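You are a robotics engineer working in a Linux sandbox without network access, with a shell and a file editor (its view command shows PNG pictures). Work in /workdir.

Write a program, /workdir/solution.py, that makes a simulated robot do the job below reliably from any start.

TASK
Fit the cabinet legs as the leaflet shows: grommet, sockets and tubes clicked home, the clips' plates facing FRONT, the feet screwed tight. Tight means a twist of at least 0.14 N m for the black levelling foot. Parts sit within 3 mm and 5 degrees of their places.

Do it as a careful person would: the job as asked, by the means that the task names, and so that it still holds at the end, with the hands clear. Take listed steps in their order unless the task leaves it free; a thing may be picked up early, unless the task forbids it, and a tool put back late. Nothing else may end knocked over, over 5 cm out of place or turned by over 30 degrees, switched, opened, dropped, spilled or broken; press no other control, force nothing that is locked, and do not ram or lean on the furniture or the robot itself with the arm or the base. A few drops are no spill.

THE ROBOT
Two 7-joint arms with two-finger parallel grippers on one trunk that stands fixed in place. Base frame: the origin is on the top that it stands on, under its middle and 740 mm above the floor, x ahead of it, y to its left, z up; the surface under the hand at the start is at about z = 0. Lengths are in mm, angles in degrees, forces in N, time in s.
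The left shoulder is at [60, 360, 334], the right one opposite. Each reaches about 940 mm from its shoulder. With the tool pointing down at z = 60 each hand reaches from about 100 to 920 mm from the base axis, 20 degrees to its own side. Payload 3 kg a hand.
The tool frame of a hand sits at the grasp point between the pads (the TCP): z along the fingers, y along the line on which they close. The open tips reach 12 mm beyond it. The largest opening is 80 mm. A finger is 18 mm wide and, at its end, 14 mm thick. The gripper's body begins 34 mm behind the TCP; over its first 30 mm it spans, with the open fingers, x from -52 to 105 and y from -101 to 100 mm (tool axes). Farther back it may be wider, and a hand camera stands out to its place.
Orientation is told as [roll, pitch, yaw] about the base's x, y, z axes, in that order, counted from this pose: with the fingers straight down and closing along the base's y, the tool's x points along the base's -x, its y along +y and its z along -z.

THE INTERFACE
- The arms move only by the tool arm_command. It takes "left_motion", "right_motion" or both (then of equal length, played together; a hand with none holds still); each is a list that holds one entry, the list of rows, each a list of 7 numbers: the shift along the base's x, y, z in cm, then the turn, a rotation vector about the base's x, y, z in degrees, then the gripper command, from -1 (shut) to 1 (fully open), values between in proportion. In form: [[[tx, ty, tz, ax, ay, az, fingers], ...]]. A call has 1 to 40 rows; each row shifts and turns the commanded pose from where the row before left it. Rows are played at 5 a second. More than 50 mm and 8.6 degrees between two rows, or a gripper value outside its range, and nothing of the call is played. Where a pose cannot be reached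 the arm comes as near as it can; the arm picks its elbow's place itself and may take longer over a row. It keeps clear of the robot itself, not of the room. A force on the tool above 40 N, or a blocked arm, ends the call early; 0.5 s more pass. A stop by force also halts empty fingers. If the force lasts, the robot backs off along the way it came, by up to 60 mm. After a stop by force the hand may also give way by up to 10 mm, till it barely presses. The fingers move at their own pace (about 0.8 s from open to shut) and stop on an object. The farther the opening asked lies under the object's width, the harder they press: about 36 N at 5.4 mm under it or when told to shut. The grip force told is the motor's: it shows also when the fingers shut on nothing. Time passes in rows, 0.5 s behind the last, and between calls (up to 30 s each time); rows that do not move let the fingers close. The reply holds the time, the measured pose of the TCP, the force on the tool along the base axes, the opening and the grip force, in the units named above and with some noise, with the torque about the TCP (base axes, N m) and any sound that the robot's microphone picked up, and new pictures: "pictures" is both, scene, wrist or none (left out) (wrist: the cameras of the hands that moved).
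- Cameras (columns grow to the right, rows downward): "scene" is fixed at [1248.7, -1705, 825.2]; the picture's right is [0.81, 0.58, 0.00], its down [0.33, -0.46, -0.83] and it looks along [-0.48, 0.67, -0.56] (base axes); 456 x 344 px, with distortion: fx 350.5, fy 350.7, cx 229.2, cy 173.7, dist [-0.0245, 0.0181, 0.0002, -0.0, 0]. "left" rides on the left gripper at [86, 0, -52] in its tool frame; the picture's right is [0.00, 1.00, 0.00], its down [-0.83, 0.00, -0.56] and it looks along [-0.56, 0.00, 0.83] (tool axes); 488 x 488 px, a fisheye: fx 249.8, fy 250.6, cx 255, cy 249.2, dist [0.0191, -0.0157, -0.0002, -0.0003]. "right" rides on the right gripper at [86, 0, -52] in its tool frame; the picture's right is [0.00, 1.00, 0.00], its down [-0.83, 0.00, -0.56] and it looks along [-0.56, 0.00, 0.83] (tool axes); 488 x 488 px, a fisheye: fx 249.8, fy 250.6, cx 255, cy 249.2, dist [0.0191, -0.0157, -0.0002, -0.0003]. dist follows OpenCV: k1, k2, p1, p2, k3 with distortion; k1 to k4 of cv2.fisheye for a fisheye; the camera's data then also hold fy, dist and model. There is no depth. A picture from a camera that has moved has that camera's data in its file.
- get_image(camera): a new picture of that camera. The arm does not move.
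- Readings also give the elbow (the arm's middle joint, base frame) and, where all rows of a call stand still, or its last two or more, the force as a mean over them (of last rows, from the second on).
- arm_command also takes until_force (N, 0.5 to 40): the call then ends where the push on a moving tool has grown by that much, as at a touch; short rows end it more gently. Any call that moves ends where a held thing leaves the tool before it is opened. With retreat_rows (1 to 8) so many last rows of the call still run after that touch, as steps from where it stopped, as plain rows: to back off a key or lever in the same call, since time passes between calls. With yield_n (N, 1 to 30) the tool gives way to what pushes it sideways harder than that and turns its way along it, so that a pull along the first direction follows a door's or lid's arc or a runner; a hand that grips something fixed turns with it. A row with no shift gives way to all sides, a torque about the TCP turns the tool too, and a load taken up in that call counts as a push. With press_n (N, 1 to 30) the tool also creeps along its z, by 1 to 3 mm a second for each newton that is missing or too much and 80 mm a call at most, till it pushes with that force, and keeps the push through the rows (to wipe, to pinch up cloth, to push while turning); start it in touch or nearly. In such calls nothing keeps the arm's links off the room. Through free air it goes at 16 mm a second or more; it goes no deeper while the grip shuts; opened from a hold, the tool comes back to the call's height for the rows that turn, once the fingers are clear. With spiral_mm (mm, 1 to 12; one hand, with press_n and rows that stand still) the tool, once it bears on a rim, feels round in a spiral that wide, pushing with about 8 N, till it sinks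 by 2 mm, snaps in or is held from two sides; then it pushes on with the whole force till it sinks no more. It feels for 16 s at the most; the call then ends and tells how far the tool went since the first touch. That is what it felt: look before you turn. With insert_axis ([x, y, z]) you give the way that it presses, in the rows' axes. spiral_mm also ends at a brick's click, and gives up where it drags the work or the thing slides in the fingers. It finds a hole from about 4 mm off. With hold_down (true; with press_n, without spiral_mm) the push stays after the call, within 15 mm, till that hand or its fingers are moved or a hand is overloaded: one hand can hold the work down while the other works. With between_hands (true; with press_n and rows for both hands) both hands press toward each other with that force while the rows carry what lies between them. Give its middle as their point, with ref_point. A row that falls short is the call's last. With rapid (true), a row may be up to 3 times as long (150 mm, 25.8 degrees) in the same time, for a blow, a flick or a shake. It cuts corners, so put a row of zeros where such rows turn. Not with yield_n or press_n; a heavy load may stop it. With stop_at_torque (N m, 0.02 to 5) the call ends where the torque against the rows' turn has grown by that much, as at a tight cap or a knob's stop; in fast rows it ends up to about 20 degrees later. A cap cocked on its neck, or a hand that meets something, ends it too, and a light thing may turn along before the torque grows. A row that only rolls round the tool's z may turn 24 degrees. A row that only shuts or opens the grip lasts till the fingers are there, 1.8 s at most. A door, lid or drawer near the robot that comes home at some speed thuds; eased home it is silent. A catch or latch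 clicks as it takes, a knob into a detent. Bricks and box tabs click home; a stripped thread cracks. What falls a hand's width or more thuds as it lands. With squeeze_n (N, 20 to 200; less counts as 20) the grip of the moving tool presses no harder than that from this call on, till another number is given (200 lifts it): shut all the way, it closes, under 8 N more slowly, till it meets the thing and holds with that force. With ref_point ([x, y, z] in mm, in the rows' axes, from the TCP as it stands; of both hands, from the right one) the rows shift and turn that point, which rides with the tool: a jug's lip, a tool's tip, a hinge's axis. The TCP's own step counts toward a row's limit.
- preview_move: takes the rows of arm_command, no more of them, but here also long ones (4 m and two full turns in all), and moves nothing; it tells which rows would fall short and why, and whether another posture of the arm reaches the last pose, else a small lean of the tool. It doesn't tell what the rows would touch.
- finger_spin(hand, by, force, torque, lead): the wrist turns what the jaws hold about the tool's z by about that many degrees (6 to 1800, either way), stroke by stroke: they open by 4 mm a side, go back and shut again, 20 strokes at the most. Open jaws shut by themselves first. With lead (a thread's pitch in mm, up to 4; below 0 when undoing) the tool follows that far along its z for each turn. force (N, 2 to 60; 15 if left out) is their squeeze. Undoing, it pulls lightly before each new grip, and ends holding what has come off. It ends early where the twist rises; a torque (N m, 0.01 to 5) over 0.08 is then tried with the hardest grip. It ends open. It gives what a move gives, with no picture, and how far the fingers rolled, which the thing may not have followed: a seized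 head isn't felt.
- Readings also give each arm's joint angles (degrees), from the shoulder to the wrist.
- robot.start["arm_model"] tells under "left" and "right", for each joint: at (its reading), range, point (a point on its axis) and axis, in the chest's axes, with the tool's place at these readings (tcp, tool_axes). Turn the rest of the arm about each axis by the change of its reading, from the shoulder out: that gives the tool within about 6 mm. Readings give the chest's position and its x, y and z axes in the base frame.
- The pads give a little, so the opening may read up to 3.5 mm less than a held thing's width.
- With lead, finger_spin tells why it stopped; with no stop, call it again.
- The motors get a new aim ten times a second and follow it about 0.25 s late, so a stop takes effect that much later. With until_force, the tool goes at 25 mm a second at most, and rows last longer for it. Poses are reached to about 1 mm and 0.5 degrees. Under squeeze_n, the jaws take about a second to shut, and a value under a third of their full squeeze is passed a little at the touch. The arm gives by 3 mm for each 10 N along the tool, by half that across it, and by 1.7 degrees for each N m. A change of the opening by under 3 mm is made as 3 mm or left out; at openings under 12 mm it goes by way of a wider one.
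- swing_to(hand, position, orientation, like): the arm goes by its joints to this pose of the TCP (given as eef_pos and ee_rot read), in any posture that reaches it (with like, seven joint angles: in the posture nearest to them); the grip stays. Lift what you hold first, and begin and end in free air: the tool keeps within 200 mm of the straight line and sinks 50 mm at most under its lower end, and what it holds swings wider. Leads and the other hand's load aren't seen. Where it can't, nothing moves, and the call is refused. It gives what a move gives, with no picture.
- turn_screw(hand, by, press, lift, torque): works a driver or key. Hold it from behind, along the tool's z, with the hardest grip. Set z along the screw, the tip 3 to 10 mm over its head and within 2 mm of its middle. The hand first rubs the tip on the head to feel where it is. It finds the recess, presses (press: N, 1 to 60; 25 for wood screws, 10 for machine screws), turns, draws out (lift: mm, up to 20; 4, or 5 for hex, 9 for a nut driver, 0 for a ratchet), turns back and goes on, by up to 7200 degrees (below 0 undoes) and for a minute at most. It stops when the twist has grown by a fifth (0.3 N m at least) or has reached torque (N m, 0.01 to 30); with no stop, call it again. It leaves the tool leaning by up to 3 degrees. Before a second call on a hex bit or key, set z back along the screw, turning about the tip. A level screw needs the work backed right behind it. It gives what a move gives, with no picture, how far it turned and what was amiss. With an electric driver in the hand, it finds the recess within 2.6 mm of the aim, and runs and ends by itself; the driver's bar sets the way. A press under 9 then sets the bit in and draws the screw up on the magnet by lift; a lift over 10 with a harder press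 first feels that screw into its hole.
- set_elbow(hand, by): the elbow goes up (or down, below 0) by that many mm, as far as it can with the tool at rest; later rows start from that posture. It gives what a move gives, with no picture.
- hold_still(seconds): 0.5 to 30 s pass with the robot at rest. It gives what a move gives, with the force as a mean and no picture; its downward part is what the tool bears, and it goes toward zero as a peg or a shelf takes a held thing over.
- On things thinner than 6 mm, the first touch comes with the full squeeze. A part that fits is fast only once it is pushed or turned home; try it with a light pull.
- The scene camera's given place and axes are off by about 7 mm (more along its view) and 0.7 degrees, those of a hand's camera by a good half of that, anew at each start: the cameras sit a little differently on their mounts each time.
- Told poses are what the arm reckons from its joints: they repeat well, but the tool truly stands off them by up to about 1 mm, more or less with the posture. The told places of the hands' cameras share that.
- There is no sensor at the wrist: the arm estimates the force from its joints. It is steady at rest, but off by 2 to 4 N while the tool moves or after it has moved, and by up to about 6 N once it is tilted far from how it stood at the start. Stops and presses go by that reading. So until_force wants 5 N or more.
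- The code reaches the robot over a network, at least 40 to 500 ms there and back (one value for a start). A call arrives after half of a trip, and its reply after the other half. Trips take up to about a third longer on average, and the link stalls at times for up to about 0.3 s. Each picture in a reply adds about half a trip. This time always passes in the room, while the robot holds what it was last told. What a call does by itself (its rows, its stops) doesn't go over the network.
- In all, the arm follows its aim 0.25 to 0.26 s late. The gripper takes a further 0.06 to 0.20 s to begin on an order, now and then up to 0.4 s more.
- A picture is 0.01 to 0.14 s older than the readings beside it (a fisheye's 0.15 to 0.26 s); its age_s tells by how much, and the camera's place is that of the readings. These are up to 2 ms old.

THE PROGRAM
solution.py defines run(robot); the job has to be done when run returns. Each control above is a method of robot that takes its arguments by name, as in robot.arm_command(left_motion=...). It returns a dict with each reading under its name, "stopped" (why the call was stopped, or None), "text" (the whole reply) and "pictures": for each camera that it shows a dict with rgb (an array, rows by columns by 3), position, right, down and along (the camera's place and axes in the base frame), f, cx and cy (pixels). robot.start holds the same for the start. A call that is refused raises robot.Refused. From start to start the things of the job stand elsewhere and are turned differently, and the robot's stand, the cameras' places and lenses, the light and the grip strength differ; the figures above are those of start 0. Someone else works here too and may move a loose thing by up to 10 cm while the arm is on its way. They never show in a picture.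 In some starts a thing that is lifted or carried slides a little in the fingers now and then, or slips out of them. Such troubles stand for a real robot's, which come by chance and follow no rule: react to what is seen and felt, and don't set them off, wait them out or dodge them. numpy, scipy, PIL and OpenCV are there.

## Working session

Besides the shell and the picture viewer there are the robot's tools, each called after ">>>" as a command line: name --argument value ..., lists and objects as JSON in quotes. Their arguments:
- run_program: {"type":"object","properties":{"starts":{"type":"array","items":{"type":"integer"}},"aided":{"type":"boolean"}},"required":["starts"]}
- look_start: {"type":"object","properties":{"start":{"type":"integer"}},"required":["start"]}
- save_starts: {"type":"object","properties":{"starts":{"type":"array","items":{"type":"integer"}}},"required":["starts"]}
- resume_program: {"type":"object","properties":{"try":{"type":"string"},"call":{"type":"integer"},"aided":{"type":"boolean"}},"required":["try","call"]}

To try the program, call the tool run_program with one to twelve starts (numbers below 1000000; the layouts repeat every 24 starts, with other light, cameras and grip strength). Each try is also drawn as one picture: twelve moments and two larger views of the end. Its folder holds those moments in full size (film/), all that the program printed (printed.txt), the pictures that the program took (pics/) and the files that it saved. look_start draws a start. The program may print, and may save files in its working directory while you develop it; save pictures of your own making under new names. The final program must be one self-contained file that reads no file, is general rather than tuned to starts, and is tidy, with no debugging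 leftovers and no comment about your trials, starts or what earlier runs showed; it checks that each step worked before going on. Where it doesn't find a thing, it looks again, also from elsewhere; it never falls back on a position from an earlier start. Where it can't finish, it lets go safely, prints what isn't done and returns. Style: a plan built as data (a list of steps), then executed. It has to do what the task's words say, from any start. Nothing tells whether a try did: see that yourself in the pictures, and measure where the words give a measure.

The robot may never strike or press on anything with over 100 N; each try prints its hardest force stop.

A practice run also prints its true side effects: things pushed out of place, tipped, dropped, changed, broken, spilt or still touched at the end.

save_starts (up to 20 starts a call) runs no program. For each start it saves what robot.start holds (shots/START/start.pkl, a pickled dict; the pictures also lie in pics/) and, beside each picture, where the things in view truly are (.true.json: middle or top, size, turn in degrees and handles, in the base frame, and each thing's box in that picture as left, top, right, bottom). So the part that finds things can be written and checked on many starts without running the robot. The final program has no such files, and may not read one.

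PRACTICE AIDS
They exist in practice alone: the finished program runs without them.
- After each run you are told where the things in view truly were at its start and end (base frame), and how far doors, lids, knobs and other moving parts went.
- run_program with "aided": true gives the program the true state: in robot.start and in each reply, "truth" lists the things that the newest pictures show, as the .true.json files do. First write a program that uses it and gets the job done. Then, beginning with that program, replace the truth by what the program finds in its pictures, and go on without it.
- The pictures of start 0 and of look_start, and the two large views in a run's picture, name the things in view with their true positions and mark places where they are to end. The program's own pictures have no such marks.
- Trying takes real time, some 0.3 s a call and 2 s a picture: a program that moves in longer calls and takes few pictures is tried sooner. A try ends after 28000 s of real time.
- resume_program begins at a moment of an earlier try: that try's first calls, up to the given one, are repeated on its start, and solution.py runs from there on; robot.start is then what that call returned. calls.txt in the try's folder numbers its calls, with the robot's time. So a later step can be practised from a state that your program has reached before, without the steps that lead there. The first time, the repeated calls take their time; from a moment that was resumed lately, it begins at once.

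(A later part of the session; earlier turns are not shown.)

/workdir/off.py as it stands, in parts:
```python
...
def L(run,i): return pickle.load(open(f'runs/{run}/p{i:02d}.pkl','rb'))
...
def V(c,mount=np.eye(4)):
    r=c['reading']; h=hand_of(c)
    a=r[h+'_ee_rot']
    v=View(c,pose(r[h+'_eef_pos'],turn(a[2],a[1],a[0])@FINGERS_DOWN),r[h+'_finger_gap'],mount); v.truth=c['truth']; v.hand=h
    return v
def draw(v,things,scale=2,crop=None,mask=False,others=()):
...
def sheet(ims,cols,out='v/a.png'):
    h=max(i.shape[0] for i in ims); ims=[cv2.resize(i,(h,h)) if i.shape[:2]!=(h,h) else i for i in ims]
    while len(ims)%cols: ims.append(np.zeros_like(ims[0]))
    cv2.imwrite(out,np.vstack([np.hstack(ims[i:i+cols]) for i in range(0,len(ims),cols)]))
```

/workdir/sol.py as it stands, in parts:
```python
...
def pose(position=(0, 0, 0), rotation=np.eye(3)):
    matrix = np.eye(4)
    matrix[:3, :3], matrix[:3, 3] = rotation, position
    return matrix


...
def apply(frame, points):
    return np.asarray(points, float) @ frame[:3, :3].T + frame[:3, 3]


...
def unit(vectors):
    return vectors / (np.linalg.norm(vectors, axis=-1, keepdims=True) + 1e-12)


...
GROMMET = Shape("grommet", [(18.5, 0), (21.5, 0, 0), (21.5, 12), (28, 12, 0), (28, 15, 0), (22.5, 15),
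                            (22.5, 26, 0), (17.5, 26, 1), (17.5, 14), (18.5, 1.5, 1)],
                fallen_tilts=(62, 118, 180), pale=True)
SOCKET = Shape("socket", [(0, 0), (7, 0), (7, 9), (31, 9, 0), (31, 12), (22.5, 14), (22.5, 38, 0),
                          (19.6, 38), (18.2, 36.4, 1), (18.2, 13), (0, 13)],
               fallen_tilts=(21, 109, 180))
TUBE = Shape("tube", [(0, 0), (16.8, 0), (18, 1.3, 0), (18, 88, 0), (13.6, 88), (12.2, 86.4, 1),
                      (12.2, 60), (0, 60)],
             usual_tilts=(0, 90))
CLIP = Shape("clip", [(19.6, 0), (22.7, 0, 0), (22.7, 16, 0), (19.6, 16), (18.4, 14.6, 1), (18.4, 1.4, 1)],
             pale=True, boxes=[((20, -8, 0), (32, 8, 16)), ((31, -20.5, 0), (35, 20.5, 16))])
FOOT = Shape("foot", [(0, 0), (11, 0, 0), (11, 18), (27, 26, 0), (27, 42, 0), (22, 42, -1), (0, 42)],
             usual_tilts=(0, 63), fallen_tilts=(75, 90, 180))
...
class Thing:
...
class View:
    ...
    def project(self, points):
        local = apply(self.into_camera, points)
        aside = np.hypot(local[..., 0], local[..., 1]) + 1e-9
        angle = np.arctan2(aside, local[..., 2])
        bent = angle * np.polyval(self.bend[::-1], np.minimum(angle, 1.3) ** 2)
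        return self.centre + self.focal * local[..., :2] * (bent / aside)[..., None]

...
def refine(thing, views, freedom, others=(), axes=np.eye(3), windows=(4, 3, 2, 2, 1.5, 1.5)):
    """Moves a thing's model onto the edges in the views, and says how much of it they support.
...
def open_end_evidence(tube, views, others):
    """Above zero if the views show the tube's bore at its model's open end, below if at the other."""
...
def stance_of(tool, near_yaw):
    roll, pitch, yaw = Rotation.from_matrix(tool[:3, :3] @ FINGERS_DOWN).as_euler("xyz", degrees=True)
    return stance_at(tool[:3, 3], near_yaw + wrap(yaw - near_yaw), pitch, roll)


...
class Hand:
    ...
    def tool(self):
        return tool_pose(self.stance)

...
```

```bash
cd /workdir; cat > lg.sh <<'E'
#!/bin/bash
# usage: lg.sh run fromPattern count [width]
grep -m1 -A$3 -- "$2" runs/$1/log.txt | sed 's/ tilt / t/; s/ttilt/tt/; s/  */ /g; s/\[ /[/g; s/stopped in row/row/; s/the force on the tool changed.*T /force T /; s/ q \[[^]]*\]//; s/\.0\([,)]\)/\1/g; s/until_force/uf/' | cut -c1-${4:-190}
E
chmod +x lg.sh; ./lg.sh 015_start6 'STEP click_in grommet' 16; echo; grep -B12 -A1 'slipped' runs/015_start6/log.txt | sed 's/  */ /g; s/ q \[[^]]*\]//' | cut -c1-330; echo; grep -v '^  #' runs/015_start6/log.txt | grep -A14 slipped | cut -c1-130;  ./lg.sh 015_start1 'STEP slip_on clip left' 22 | tail -11
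```

```text
STEP click_in grommet middle at call 38
GRASP right [653.1 -238.6 38. 56.6 0. 0. ] open 67 swing 0 merit 10.2
 #39 t112/151 r 21 [651.5 -238.4 71.4] [0.2 0. 56.4] F [0.8 -0.6 1.7] Mz 0.21 gap 80.0 T 
 #40 t113/153 r 5 [653.4 -238.6 71.3] [0.2 0. 56.5] F [-0.2 -0.5 1. ] Mz 0.03 gap 80.0 T 
 #41 t115/155 r 2 [654. -238.2 71.3] [0.2 0. 57. ] F [-0.6 -1.2 1.5] Mz 0.04 gap 67.0 T 
 #42 pic 14
REFIND grommet [655.9 -244.7 22. ] t0.0 sup 0.05 moved [2.8 -6.1 -0. ]
 #43 t120/160 r 21 [655.9 -238.9 210. ] [-0.3 -10. 176.2] F [0.3 0.4 -1.7] Mz -0.04 gap 67.0 T 
 #44 t121/162 r 2 [655.9 -238.9 209.9] [-0.3 -10. 176.2] F [0.1 0.2 -1.7] Mz -0.04 gap 80.0 T 
 #45 pic 15
 #46 t125/167 r 14 [653.4 -242. 210.7] [0. -10.3 96.5] F [1.1 -0.4 0.5] Mz -0.15 gap 80.0 T 
 #47 pic 16
 #48 t130/172 r 15 [649.8 -239.4 209.5] [0. -9.9 16.4] F [-0.8 -2.9 0.3] Mz -0.07 gap 80.0 T 
 #49 pic 17
 #50 t132/175 r 5 [649.6 -240. 219.4] [0. -9.9 16.4] F [0.3 -1. -1.1] Mz -0.18 gap 80.0 T 
 #51 t134/177 r swing_to{'position': [649.6, -240, 219.4], 'orientation': [0, -9.9, 16.399999999999977], 'like': [11.25862436872351, 12.938804827619599, 0, 122.50557157370461, 0, 34.80178465
 #52 t138/181 r 15 [651.9 -236.3 209.7] [0. -10.3 -63.5] F [0.6 0. 0.8] Mz 0.03 gap 80.0 T 

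GRASP left [501. 71.6 105. -78.2 0. 0. ] open 58 swing 0 merit 15.3
 #208 t480/970 l 5 [504.1 73.2 157.7] [-1.8 75.4 25.4] F [ 0.2 -1.2 -1.3] Mz -0.13 gap 54.6 T [('tu', 501.0, 72.0, 71.0, 15.0, 0)]
 #209 t486/974 l 27 [501.5 71. 157.6] [ 0.1 0.1 -77.9] F [-0.8 -0.6 -1.3] Mz 0.05 gap 54.6 T [('tu', 501.0, 72.0, 71.0, 15.0, 0)]
 #210 t488/976 l 5 [501. 71.6 151.6] [ 0.1 0.1 -78.4] F [ 0.7 -1.4 0.1] Mz -0.03 gap 54.6 T [('tu', 501.0, 72.0, 71.0, 15.0, 0)]
 #211 t489/977 l 2 [501. 71.7 151.6] [ 0.1 0.1 -78.4] F [ 0.7 -1.4 0. ] Mz -0.01 gap 57.6 T [('tu', 501.0, 72.0, 71.0, 15.0, 0)]
 #212 pic 44
REFIND tube [501.6 72.6 70.6] tilt 0.0 sup 0.71 ERR [ 0.6 0.6 -0.4] ttilt 0 moved [ 0.6 1. -0.4]
 #213 t491/979 l 5 [501.5 72.3 143.6] [ 0.1 0.2 -78.4] F [-0.5 -0.3 -2.9] Mz 0.1 gap 57.6 T [('tu', 501.0, 72.0, 71.0, 15.0, 0)]
 #214 t494/982 l 11{'until_force': 6.0} [502.1 72.4 104.2] [ -0.3 -0.1 -78.4] F [-1.4 -0.4 -0.7] Mz 0.08 gap 57.6 T [('tu', 501.0, 72.0, 71.0, 15.0, 0)]
 #215 t496/986 l 3 [502.1 72.5 104.2] [ -0.3 -0.1 -77.9] F [-1.4 -1. -0.6] Mz 0.09 gap 35.9 T [('tu', 501.0, 72.0, 71.0, 15.0, 0)]
 #216 t498/996 l 7 [501.7 72.4 117.8] [ -0.4 -0.1 -77.9] F [ 0.4 1.2 -1.1] Mz -0.06 gap 35.9 T [('tu', 501.0, 72.0, 85.0, 15.0, 0)]
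 #217 t500/1000 l 11 [501.8 72.5 192.9] [ -0.2 -0.3 -78. ] F [-1.5 0.2 -2.1] Mz -0.17 gap 0.0 STOP stopped in row 5 (left hand): the held thing left the tool; the commanded pose is now the measured one T [('tu', 501.0, 73.0, 71.0, 23.0, 0)]
SETBACK a tube slipped out of the fingers
STEP click_in tube left front at call 217

SETBACK a tube slipped out of the fingers
STEP click_in tube left front at call 217
GRASP left [456.1 485.3  29.  -68.3  40.    0. ] open 58 swing -90 merit -106.7
INSPECT tube [451.1 489.3  27. ] tilt 90.0 sup 0.56 ERR [-0.9  1.3  0. ] ttilt 90 heading 111
GRASP left [446.7 500.5  29.  -68.6 -20.    0. ] open 58 swing 90 merit -23.9
REFIND tube [451.6 488.5  26.9] tilt 90.0 sup 0.60 ERR [-0.4  0.5 -0.1] ttilt 90 moved [ 0.5 -0.9 -0.1]
HOLD tube [496.5 109.4  95.1] tilt 3.9 sup 1.00 ERR [-3.5 -0.6  0.1] ttilt 1 sup 0.64 shift [ 1.5 -0.2  4. ]
GRASP left [501.1 111.  105.  -74.5   0.    0. ] open 58 swing 0 merit 16.0
REFIND tube [507.2 113.8  70.7] tilt 0.0 sup 0.63 ERR [ 0.2  0.8 -0.3] ttilt 0 moved [ 6.1  2.8 -0.3]
HOLD tube [563.1 290.7 150.1] tilt 0.3 sup 1.00 ERR [ 0.1 -0.3 -0.9] ttilt 0 sup 0.67 shift [-0.9 -0.1  0.1]
REFIND socket [561.1 290.7  36.9] tilt 0.0 sup 0.66 ERR [0.1 0.7 0.9] ttilt 0 moved [-1.4 -0.2 -0.1]
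REFIND tube [561.6 290.2  74. ] tilt 0.0 sup 0.67 ERR [ 0.6  0.2 -1. ] ttilt 0 moved [-0.9 -0.7 -1.5]
STEP click_in tube left rear at call 268
SURVEY [ 521.  -259.2   27. ]
   found clip [ 560.6 -217.2   17. ] tilt 0.0 sup 0.73 yaw 99.7 ERR [-1.4  0.8  0. ] ttilt 0 tyaw -261.0
 #278 t600/1171 r 20 [566.4 139.7 189. ] [-0.2 0.1 90.2] F [-2. 3. -0.3] Mz -0.05 gap 56.8 T [('cl', 566, 139, 178, 90, 0), ('tu', 562, 140, 75, 10, 0), ('so', 562, 140, 36, 90, 0)]
 #279 pic 57
HOLD clip [559.6 139.5 178.2] t0.1 sup 1.00 yaw 0.9 ERR [-0.3 0.6 0.2] tt 0 tyaw 0.0 sup 0.61 shift [0.4 1. 0. ]
REFIND tube [560.8 139.4 75.4] t0.0 sup 0.70 ERR [-1.2 -0.6 0.4] tt 0 moved [0.1 -0.9 -0.1]
 #280 t603/1176 r 7 [568.3 139.1 146.4] [0.2 -0.2 89.2] F [1.8 3.7 -0.7] Mz 0.01 gap 56.8 T [('cl', 568, 139, 135, 89, 0), ('tu', 562, 140, 75, 10, 0), ('so', 562, 140, 36, 90, 0)]
 #281 t605/1179 r 5 [567.4 139.9 143.5] [-0.5 -0.1 89.3] F [1.3 3.1 -1.9] Mz -0.02 gap 56.8 T [('cl', 568, 140, 133, 89, 0), ('tu', 562, 140, 75, 10, 0), ('so', 562, 140, 36, 90, 0)]
 #282 t608/1186 r 14{'uf': 6.0} [567.7 140. 92.3] [-0.1 0.2 89.3] F [0.6 2.9 0.8] Mz 0.01 gap 56.8 T [('cl', 567, 140, 81, 89, 0), ('tu', 562, 140, 75, 10, 0), ('so', 562, 140, 36, 90, 0)]
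 #283 t609/1188 r 2 [567.7 140. 92.3] [-0.1 0.2 89.3] F [0.7 2.9 0.8] Mz 0.0 gap 70.8 T [('cl', 568, 141, 63, 97, 0), ('tu', 562, 140, 75, 10, 0), ('so', 562, 140, 36, 90, 0)]
 #284 t612/1191 r 10 [567.2 139.8 159.7] [-0.1 0.2 89.3] F [0. 1.9 -0.1] Mz 0.05 gap 70.8 T [('cl', 568, 141, 63, 97, 0), ('tu', 562, 140, 75, 10, 0), ('so', 562, 140, 36, 90, 0)]
 #285 pic 58
REFIND clip [563. 143.3 62.4] t0.0 sup 0.41 yaw 0.1 ERR [1.1 2.3 -0.6] tt 0 tyaw 7.0 moved [2.3 2.9 -1.6]
```

```bash
cd /workdir; grep -c spiral runs/015*/log.txt; ./lg.sh 015_start9 'STEP click_in tube' 22 150| grep -v '^ #.*F'; ./lg.sh 015_start1 'STEP click_in tube right front' 26 | tail -12; ./lg.sh 015_start1 'STEP click_in socket right rear' 26 | tail -11
```

```text
runs/015_start1/log.txt:1
runs/015_start2/log.txt:4
runs/015_start6/log.txt:1
runs/015_start9/log.txt:0
STEP click_in tube right rear at call 125
GRASP right [350.2 216.7 29. 142.6 35. 0. ] open 46 swing -90 merit -97.8
 #128 pic 29
 #130 t289/619 l swing_to{'position': [370.9, 200, 219.9], 'orientation': [-0.2, -22.1, 42.80000000000001], 'like': [37.26200480427844, -26.2116549878
 #133 t299/629 l swing_to{'position': [373.4, 199.5, 220.3], 'orientation': [-0.3, -22, -117.20000000000002], 'like': [16.711109204798195, -21.6938854
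 #135 pic 30
 #137 pic 31
 #139 pic 32
 #141 pic 33
 #143 pic 34
 #145 pic 35
REFIND socket [561.4 -220.7 37. ] t0.0 sup 0.86 ERR [-0.6 -0.7 1. ] tt 1 moved [-0.4 -0.7 -0. ]
 #156 t335/712 l 7 [561.4 -219.6 141.6] [0.1 -0.1 -49.2] F [0.3 1.6 -1. ] Mz -0.04 gap 34.8 T [('so', 562, -220, 36, 91, 1), ('tu', 561, -219, 108, 87, 0)]
 #157 t337/715 l 5 [560.7 -220.4 138.9] [0.1 0. -48.7] F [0.3 2.1 -0.7] Mz -0.02 gap 34.8 T [('so', 562, -220, 36, 91, 1), ('tu', 561, -220, 105, 87, 0)]
 #158 t339/724 l 9{'uf': 6.0} [561.6 -220.2 110.1] [0. 0. -49.2] F [-0.3 1.3 0.6] Mz 0.04 gap 34.8 STOP row 9 (left hand): force T [('so', 562, -220, 36, 91, 0), ('tu', 562, -220, 77, 87, 0)
 #159 t342/740 l 12{'press_n': 22} [562.4 -221.5 108.6] [-0.1 -0.3 -49.2] F [-6. 6.5 21.3] Mz -0.03 gap 34.8 ['heard: snap'] T [('so', 562, -220, 36, 91, 1), ('tu', 562, -221, 75, 87, 1)]
 #160 t343/746 l 3{'uf': 6} [562.2 -221.2 108.6] [-0.1 -0.5 -49.2] F [1. 0.6 0.9] Mz 0.04 gap 34.8 STOP row 2 (left hand): force T [('so', 562, -220, 36, 91, 0), ('tu', 562, -221, 75, 87, 1)
 #161 t345/750 l 2 [561.6 -220.6 108.6] [-0.1 0. -49.2] F [0.8 0.2 -0.1] Mz -0.17 gap 48.7 T [('so', 562, -220, 36, 91, 0), ('tu', 562, -220, 75, 87, 0)]
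 #162 t347/752 l 9 [561.7 -220.1 159.7] [-0.1 0. -49.2] F [0.7 0.2 -0.4] Mz -0.19 gap 48.7 T [('so', 562, -220, 36, 91, 0), ('tu', 562, -220, 75, 87, 0)]
 #163 pic 34
REFIND tube [562. -221.4 74.4] t0.0 sup 0.81 ERR [0. -1.4 -0.6] tt 0 moved [0.3 -1.4 -1.1]
STEP click_in tube left front at call 163
GRASP left [401.9 369.5 29. -147.7 -20. 0. ] open 58 swing 90 merit -25.5
 #120 t261/550 r 5 [396.1 -220.7 64.6] [0. 0.2 7.5] F [1.5 0.8 -0.1] Mz -0.04 gap 44.9 T [('so', 396, -221, 53, 97, 0)]
 #121 t262/558 r 5{'uf': 6.0} [395.5 -220.3 54.2] [-0.1 0.4 7.5] F [0.9 2. -3.4] Mz -0.02 gap 44.9 STOP row 4 (right hand): force T [('so', 397, -220, 42, 96, 3)]
 #122 t265/573 r 12{'press_n': 22} [396.3 -220.4 49. ] [0.3 0.1 7.4] F [-5.2 1.7 21.3] Mz 0.08 gap 44.9 ['heard: snap'] T [('so', 397, -220, 37, 96, 2)]
 #123 t266/579 r 3{'uf': 6} [396.3 -220.3 49. ] [0.3 0.1 7.5] F [-1.7 3.6 2.3] Mz 0.06 gap 44.9 STOP row 2 (right hand): force T [('so', 397, -220, 37, 96, 2)]
 #124 t268/583 r 2 [396.3 -220.4 48.9] [0.2 0.1 7.5] F [-0.7 2.8 1.6] Mz 0.06 gap 58.9 T [('so', 397, -220, 37, 96, 2)]
 #125 t270/585 r 8 [395.8 -219.9 95.9] [0.2 0.1 7.5] F [-0.6 2.4 -1.5] Mz 0.09 gap 58.9 T [('so', 397, -220, 37, 96, 2)]
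 #126 pic 28
REFIND socket [396.4 -219.8 36.5] t0.0 sup 0.61 ERR [-0.6 0.2 -0.5] tt 2 moved [-0.6 -0. -0.5]
STEP click_in tube right rear at call 126
GRASP right [449.7 265.1 87. 103.1 0. 0. ] open 58 swing 0 merit 10.9
 #127 t276/593 r 20 [450.6 265.8 133.4] [0. 0.1 103. ] F [0. 1.1 1.6] Mz 0.11 gap 58.9 T [('tu', 450, 265, 53, 90, 0)]
```

```bash
cd /workdir; cat >> off.py <<'E'
SH={'grommet':GROMMET,'socket':SOCKET,'tube':TUBE,'clip':CLIP,'foot':FOOT}
def VV(run,i):
    c=L(run,i); v=V(c,c['mount']); v.things=[Thing(SH[n],p) for n,p in c['things']]; v.held=c['held'] and Thing(SH[c['held'][0]],v.tool@c['held'][1]); v.panel=c['panel']; v.white=c['white']
    return v
E
python3 - <<'E'
from off import *
ims=[]
for run,ids,p in (('015_start9',range(29,37),(371,200,27)),):
    for i in ids:
        v=VV(run,i); t=min(v.things,key=lambda t:np.linalg.norm(t.middle-p))
        f=refine(t,[v],(2,2,1,2,2,4),v.things)
        print(i,stance_of(v.tool,0),round(f.support,2),round(open_end_evidence(f,[v],[o for o in v.things if o is not t]),2),[round(float(unit(v.eye-apply(t.pose,(0,0,h)))@t.pose[:3,2]),2) for h in (0,88)])
        ims.append(draw(v,[t],2,(v.project(t.middle),100),others=v.things))
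sheet(ims,4)
E
```

```text
29 [372.  199.5 148.3  42.8 -22.2  -0.2] 0.51 0.0 [0.34, -0.16]
30 [ 372.9  200.4  149.1 -117.4  -21.9    0.2] 0.34 0.0 [0.34, -0.15]
31 [372.7 198.2 149.4 142.5 -21.8   0.2] 0.4 0.0 [-0.4, -0.73]
32 [369.5 199.9 182.7 177.5 -12.2  -0.5] 0.55 0.0 [-0.17, -0.53]
33 [371.8 197.  182.7 -82.2 -11.9   0.1] 0.4 0.0 [0.49, 0.12]
34 [376.2 199.8 182.   -2.7 -12.    0.1] 0.4 0.0 [0.53, 0.17]
35 [ 374.1  201.3  134.1 -142.2  -30.1   -0.3] 0.38 0.0 [0.12, -0.43]
36 [376.1 199.8 209.6 167.9  -9.9   0.2] 0.63 0.0 [0.25, -0.14]
```

View /workdir/v/a.png

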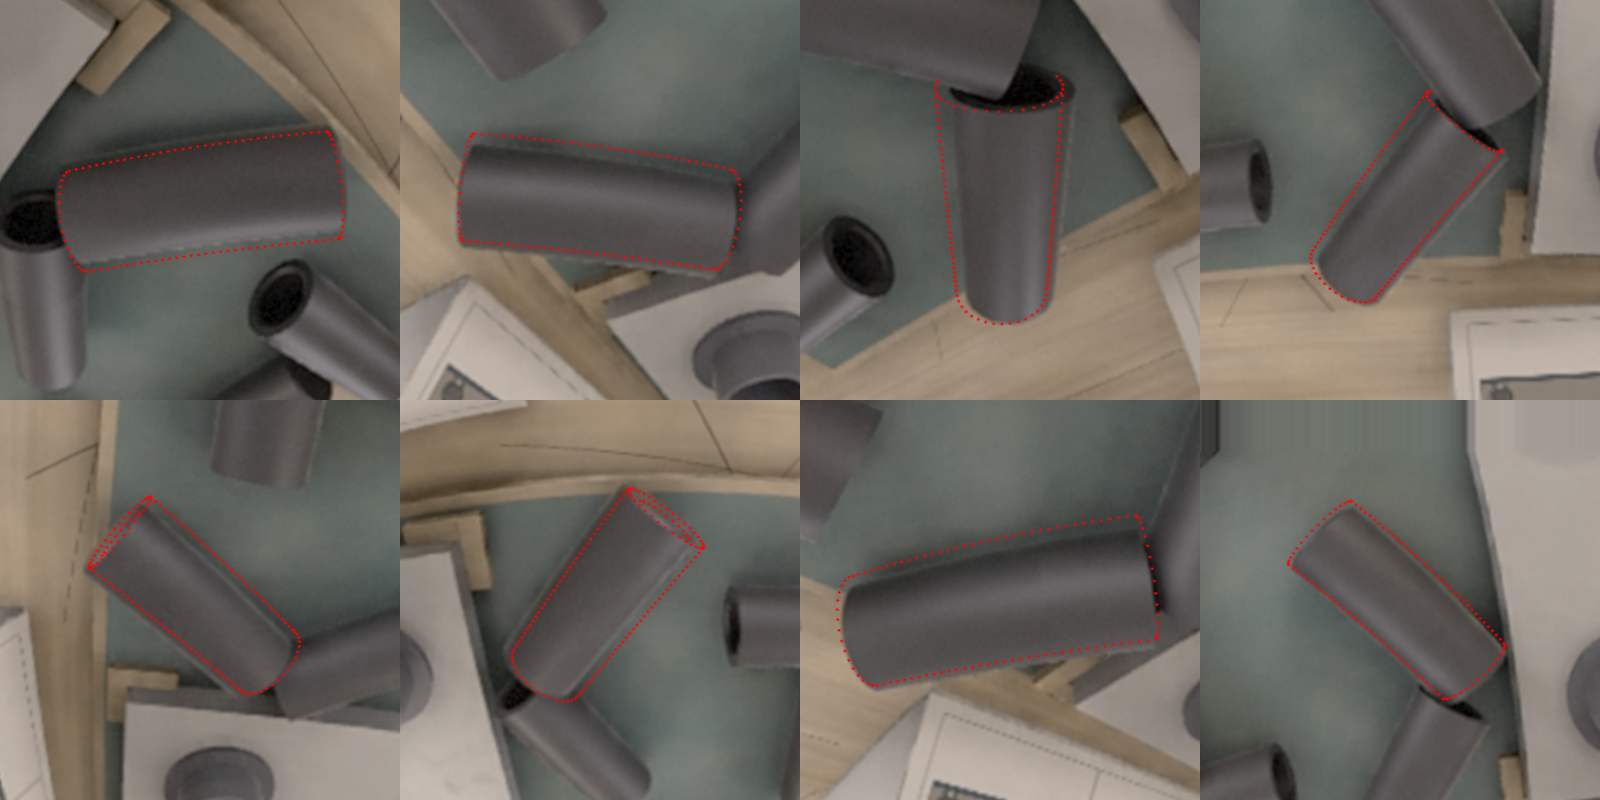

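```bash
cd /workdir && wc -l src/*.py harness.py off.py && cat build.sh && cat src/a_head.py src/b_shapes.py
```

```text
   13 src/a_head.py
  209 src/b_shapes.py
  146 src/c_view.py
  209 src/d_bench.py
  183 src/e_arm.py
  164 src/f_scene.py
  326 src/g_job.py
    6 src/z_dev.py
   78 harness.py
   29 off.py
 1363 total
#!/bin/bash
cd /workdir; cat src/[a-y]_*.py > sol.py
if [ "$1" = dev ]; then cat sol.py src/z_dev.py > solution.py; fi
if [ "$1" = final ]; then cp sol.py solution.py; fi
python3 -c "import sol"
"""Fits the cabinet legs as the leaflet shows: grommet, sockets, tubes, clips, feet.

Lengths are in mm, angles in degrees. A pose is a 4 x 4 matrix in the base frame. A part's own
frame has its origin in the middle of its lower end and z up its axis, as it stands when fitted.
"""
import itertools
from dataclasses import dataclass

import cv2
import numpy as np
from scipy.optimize import least_squares
from scipy.spatial.transform import Rotation


# ---------------------------------------------------------------------------- poses

UP = np.array([0.0, 0.0, 1.0])
FINGERS_DOWN = np.diag([-1.0, 1.0, -1.0])


def pose(position=(0, 0, 0), rotation=np.eye(3)):
    matrix = np.eye(4)
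    matrix[:3, :3], matrix[:3, 3] = rotation, position
    return matrix


def turn(yaw=0.0, pitch=0.0, roll=0.0):
    return Rotation.from_euler("xyz", [roll, pitch, yaw], degrees=True).as_matrix()


def apply(frame, points):
    return np.asarray(points, float) @ frame[:3, :3].T + frame[:3, 3]


def inverse(frame):
    return pose(-frame[:3, :3].T @ frame[:3, 3], frame[:3, :3].T)


def shifted(frame, offset):
    return pose(frame[:3, 3] + offset, frame[:3, :3])


def unit(vectors):
    return vectors / (np.linalg.norm(vectors, axis=-1, keepdims=True) + 1e-12)


def wrap(angle):
    return (angle + 180) % 360 - 180


def bearing(vector):
    return np.degrees(np.arctan2(vector[1], vector[0]))


def tilt_of(frame):
    return np.degrees(np.arccos(np.clip(frame[2, 2], -1, 1)))


def apart(a, b):
    """The level distance between two points."""
    return np.hypot(a[0] - b[0], a[1] - b[1])


def square_grid(reach, step):
    ticks = np.arange(-(reach // step), reach // step + 1) * step
    return np.array([(x, y, 0.0) for x in ticks for y in ticks])


def box_depth(points, low, high):
    """How deep the points lie in a box; below zero, how far outside it."""
    x, y, z = (np.minimum(points[..., k] - low[k], high[k] - points[..., k]) for k in range(3))
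    return np.minimum(np.minimum(x, y), z)


def box_edges(low, high, spacing):
    """Points along the twelve edges of a box, and the edges' directions."""
    points, directions = [], []
    for axis in range(3):
        count = max(1, int((high[axis] - low[axis]) / spacing))
        spans = [(low[k], high[k]) for k in range(3)]
        spans[axis] = low[axis] + (np.arange(count) + 0.5) / count * (high[axis] - low[axis])
        points += list(itertools.product(*spans))
        directions += [np.eye(3)[axis]] * 4 * count
    return np.array(points, float), np.array(directions)


# ---------------------------------------------------------------------------- the parts

class Shape:
    """A turned part, given by its (radius, height) profile, perhaps with boxes joined on.

    A third entry in a profile corner marks a rim that shows in pictures: 0 for any contrast,
    1 where the picture is lighter outside the rim, -1 where it is darker there.
    """

    MARGIN, CELL = 60.0, 0.25
    SIGHT_STEPS = np.cumsum(np.linspace(0.8, 5.0, 34))

    def __init__(self, name, profile, usual_tilts=(0,), fallen_tilts=(), pale=False, boxes=()):
        self.name, self.pale, self.boxes = name, pale, boxes
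        self.usual_tilts, self.fallen_tilts = usual_tilts, fallen_tilts
        self.profile = np.array([corner[:2] for corner in profile], float)
        self.radius, self.height = self.profile.max(0)
        self.middle = np.array([0, 0, self.height / 2])
        self.depths = self._depth_table()
        self.rims = self._rims([corner for corner in profile if len(corner) == 3])
        self.skin = self._skin()
        self.reach = np.linalg.norm(self.skin - self.middle, axis=1).max()

    def _depth_table(self):
        size = ((self.profile.max(0) + 2 * self.MARGIN) / self.CELL).astype(int)
        solid = np.zeros(size[::-1], np.uint8)
        for mirror in (1, -1):
            corners = (self.profile * (mirror, 1) + self.MARGIN) / self.CELL
            cv2.fillPoly(solid, [np.round(corners).astype(np.int32)], 1)
        inside, outside = (cv2.distanceTransform(m, cv2.DIST_L2, 5) for m in (solid, 1 - solid))
        return (inside - outside - solid) * self.CELL

    def _rims(self, corners):
        points, directions, signs = [], [], []
        for radius, height, sign in corners:
            angles = np.linspace(0, 2 * np.pi, max(20, int(2 * radius)), endpoint=False)
            cos, sin, zero = np.cos(angles), np.sin(angles), 0 * angles
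            points.append(np.stack([radius * cos, radius * sin, zero + height], 1))
            directions.append(np.stack([-sin, cos, zero], 1))
            signs.append(zero + sign)
        for low, high in self.boxes:
            on_edges, along_edges = box_edges(low, high, 2.5)
            points.append(on_edges)
            directions.append(along_edges)
            signs.append(np.zeros(len(on_edges)))
        return tuple(np.concatenate(column) for column in (points, directions, signs))

    def _skin(self):
        """Points all over the outer surface."""
        points = [box_edges(low, high, 4.0)[0] for low, high in self.boxes]
        angles = np.linspace(0, 2 * np.pi, 16, endpoint=False)
        for first, second in zip(self.profile, self.profile[1:]):
            if second[1] >= first[1]:
                count = 1 + int(np.linalg.norm(second - first) / 10)
                for radius, height in np.linspace(second, first, count, endpoint=False):
                    points.append(np.stack([radius * np.cos(angles), radius * np.sin(angles),
                                            np.full(16, height)], 1))
        return np.concatenate(points)

    def depth(self, points):
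        """How deep points of the part's frame lie in it; below zero, how far outside."""
        rows, columns = self.depths.shape
        column = (np.hypot(points[..., 0], points[..., 1]) + self.MARGIN) / self.CELL
        row = (points[..., 2] + self.MARGIN) / self.CELL
        depth = self.depths[np.clip(row + 0.5, 0, rows - 1).astype(int),
                            np.clip(column + 0.5, 0, columns - 1).astype(int)]
        for low, high in self.boxes:
            depth = np.maximum(depth, box_depth(points, low, high))
        return depth

    def edges(self, eye):
        """The edges that show from an eye in the part's frame: points, directions, signs."""
        points, directions, signs = ([column] for column in self.rims)
        off_axis, towards = np.hypot(eye[0], eye[1]) + 1e-9, np.arctan2(eye[1], eye[0])
        for first, second in zip(self.profile, self.profile[1:]):
            spread, rise = second - first
            if rise < 6:
                continue
            cosine = (first[0] + spread / rise * (eye[2] - first[1])) / off_axis
            if abs(cosine) < 0.97:
                line = np.linspace(first, second, int(rise / 2.5) + 2)[1:-1]
                for angle in (towards + np.arccos(cosine), towards - np.arccos(cosine)):
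                    plane = np.array([[np.cos(angle), np.sin(angle), 0], UP])
                    points.append(line @ plane)
                    directions.append(np.tile(unit((second - first) @ plane), (len(line), 1)))
                    signs.append(np.zeros(len(line)))
        points, directions, signs = (np.concatenate(c) for c in (points, directions, signs))
        sights = points[:, None] + unit(eye - points)[:, None] * self.SIGHT_STEPS[:, None]
        shown = self.depth(sights).max(1) < 0.2
        return points[shown], directions[shown], signs[shown]


def hole_shape(radius):
    return Shape("hole", [(radius, -1), (radius + 1, -1), (radius + 1, 0), (radius, 0, 1)])


GROMMET = Shape("grommet", [(18.5, 0), (21.5, 0, 0), (21.5, 12), (28, 12, 0), (28, 15, 0), (22.5, 15),
                            (22.5, 26, 0), (17.5, 26, 1), (17.5, 14), (18.5, 1.5, 1)],
                fallen_tilts=(62, 118, 180), pale=True)
SOCKET = Shape("socket", [(0, 0), (7, 0), (7, 9), (31, 9, 0), (31, 12), (22.5, 14), (22.5, 38, 0),
                          (19.6, 38), (18.2, 36.4, 1), (18.2, 13), (0, 13)],
               fallen_tilts=(21, 109, 180))
TUBE = Shape("tube", [(0, 0), (16.8, 0), (18, 1.3, 0), (18, 88, 0), (13.6, 88), (12.2, 86.4, 1),
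                      (12.2, 60), (0, 60)],
             usual_tilts=(0, 90))
CLIP = Shape("clip", [(19.6, 0), (22.7, 0, 0), (22.7, 16, 0), (19.6, 16), (18.4, 14.6, 1), (18.4, 1.4, 1)],
             pale=True, boxes=[((20, -8, 0), (32, 8, 16)), ((31, -20.5, 0), (35, 20.5, 16))])
FOOT = Shape("foot", [(0, 0), (11, 0, 0), (11, 18), (27, 26, 0), (27, 42, 0), (22, 42, -1), (0, 42)],
             usual_tilts=(0, 63), fallen_tilts=(75, 90, 180))
PEG_HOLE, WASTE_HOLE = hole_shape(7.5), hole_shape(21.5)


@dataclass(eq=False)
class Thing:
    shape: Shape
    pose: np.ndarray
    support: float = 1.0

    @property
    def middle(self):
        return apply(self.pose, self.shape.middle)

    @property
    def skin(self):
        return apply(self.pose, self.shape.skin)

    def depth(self, points):
        return self.shape.depth(apply(inverse(self.pose), points))

    def hides(self, points, eye):
        """Which of the points lie behind this thing, seen from the eye."""
        rays = unit(eye - points)
        nearest = ((self.middle - points) * rays).sum(1)
        steps = np.maximum(nearest[:, None] + np.linspace(-1, 1, 31) * self.shape.reach, 3.0)
        return self.depth(points[:, None] + rays[:, None] * steps[..., None]).max(1) > -0.5
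```

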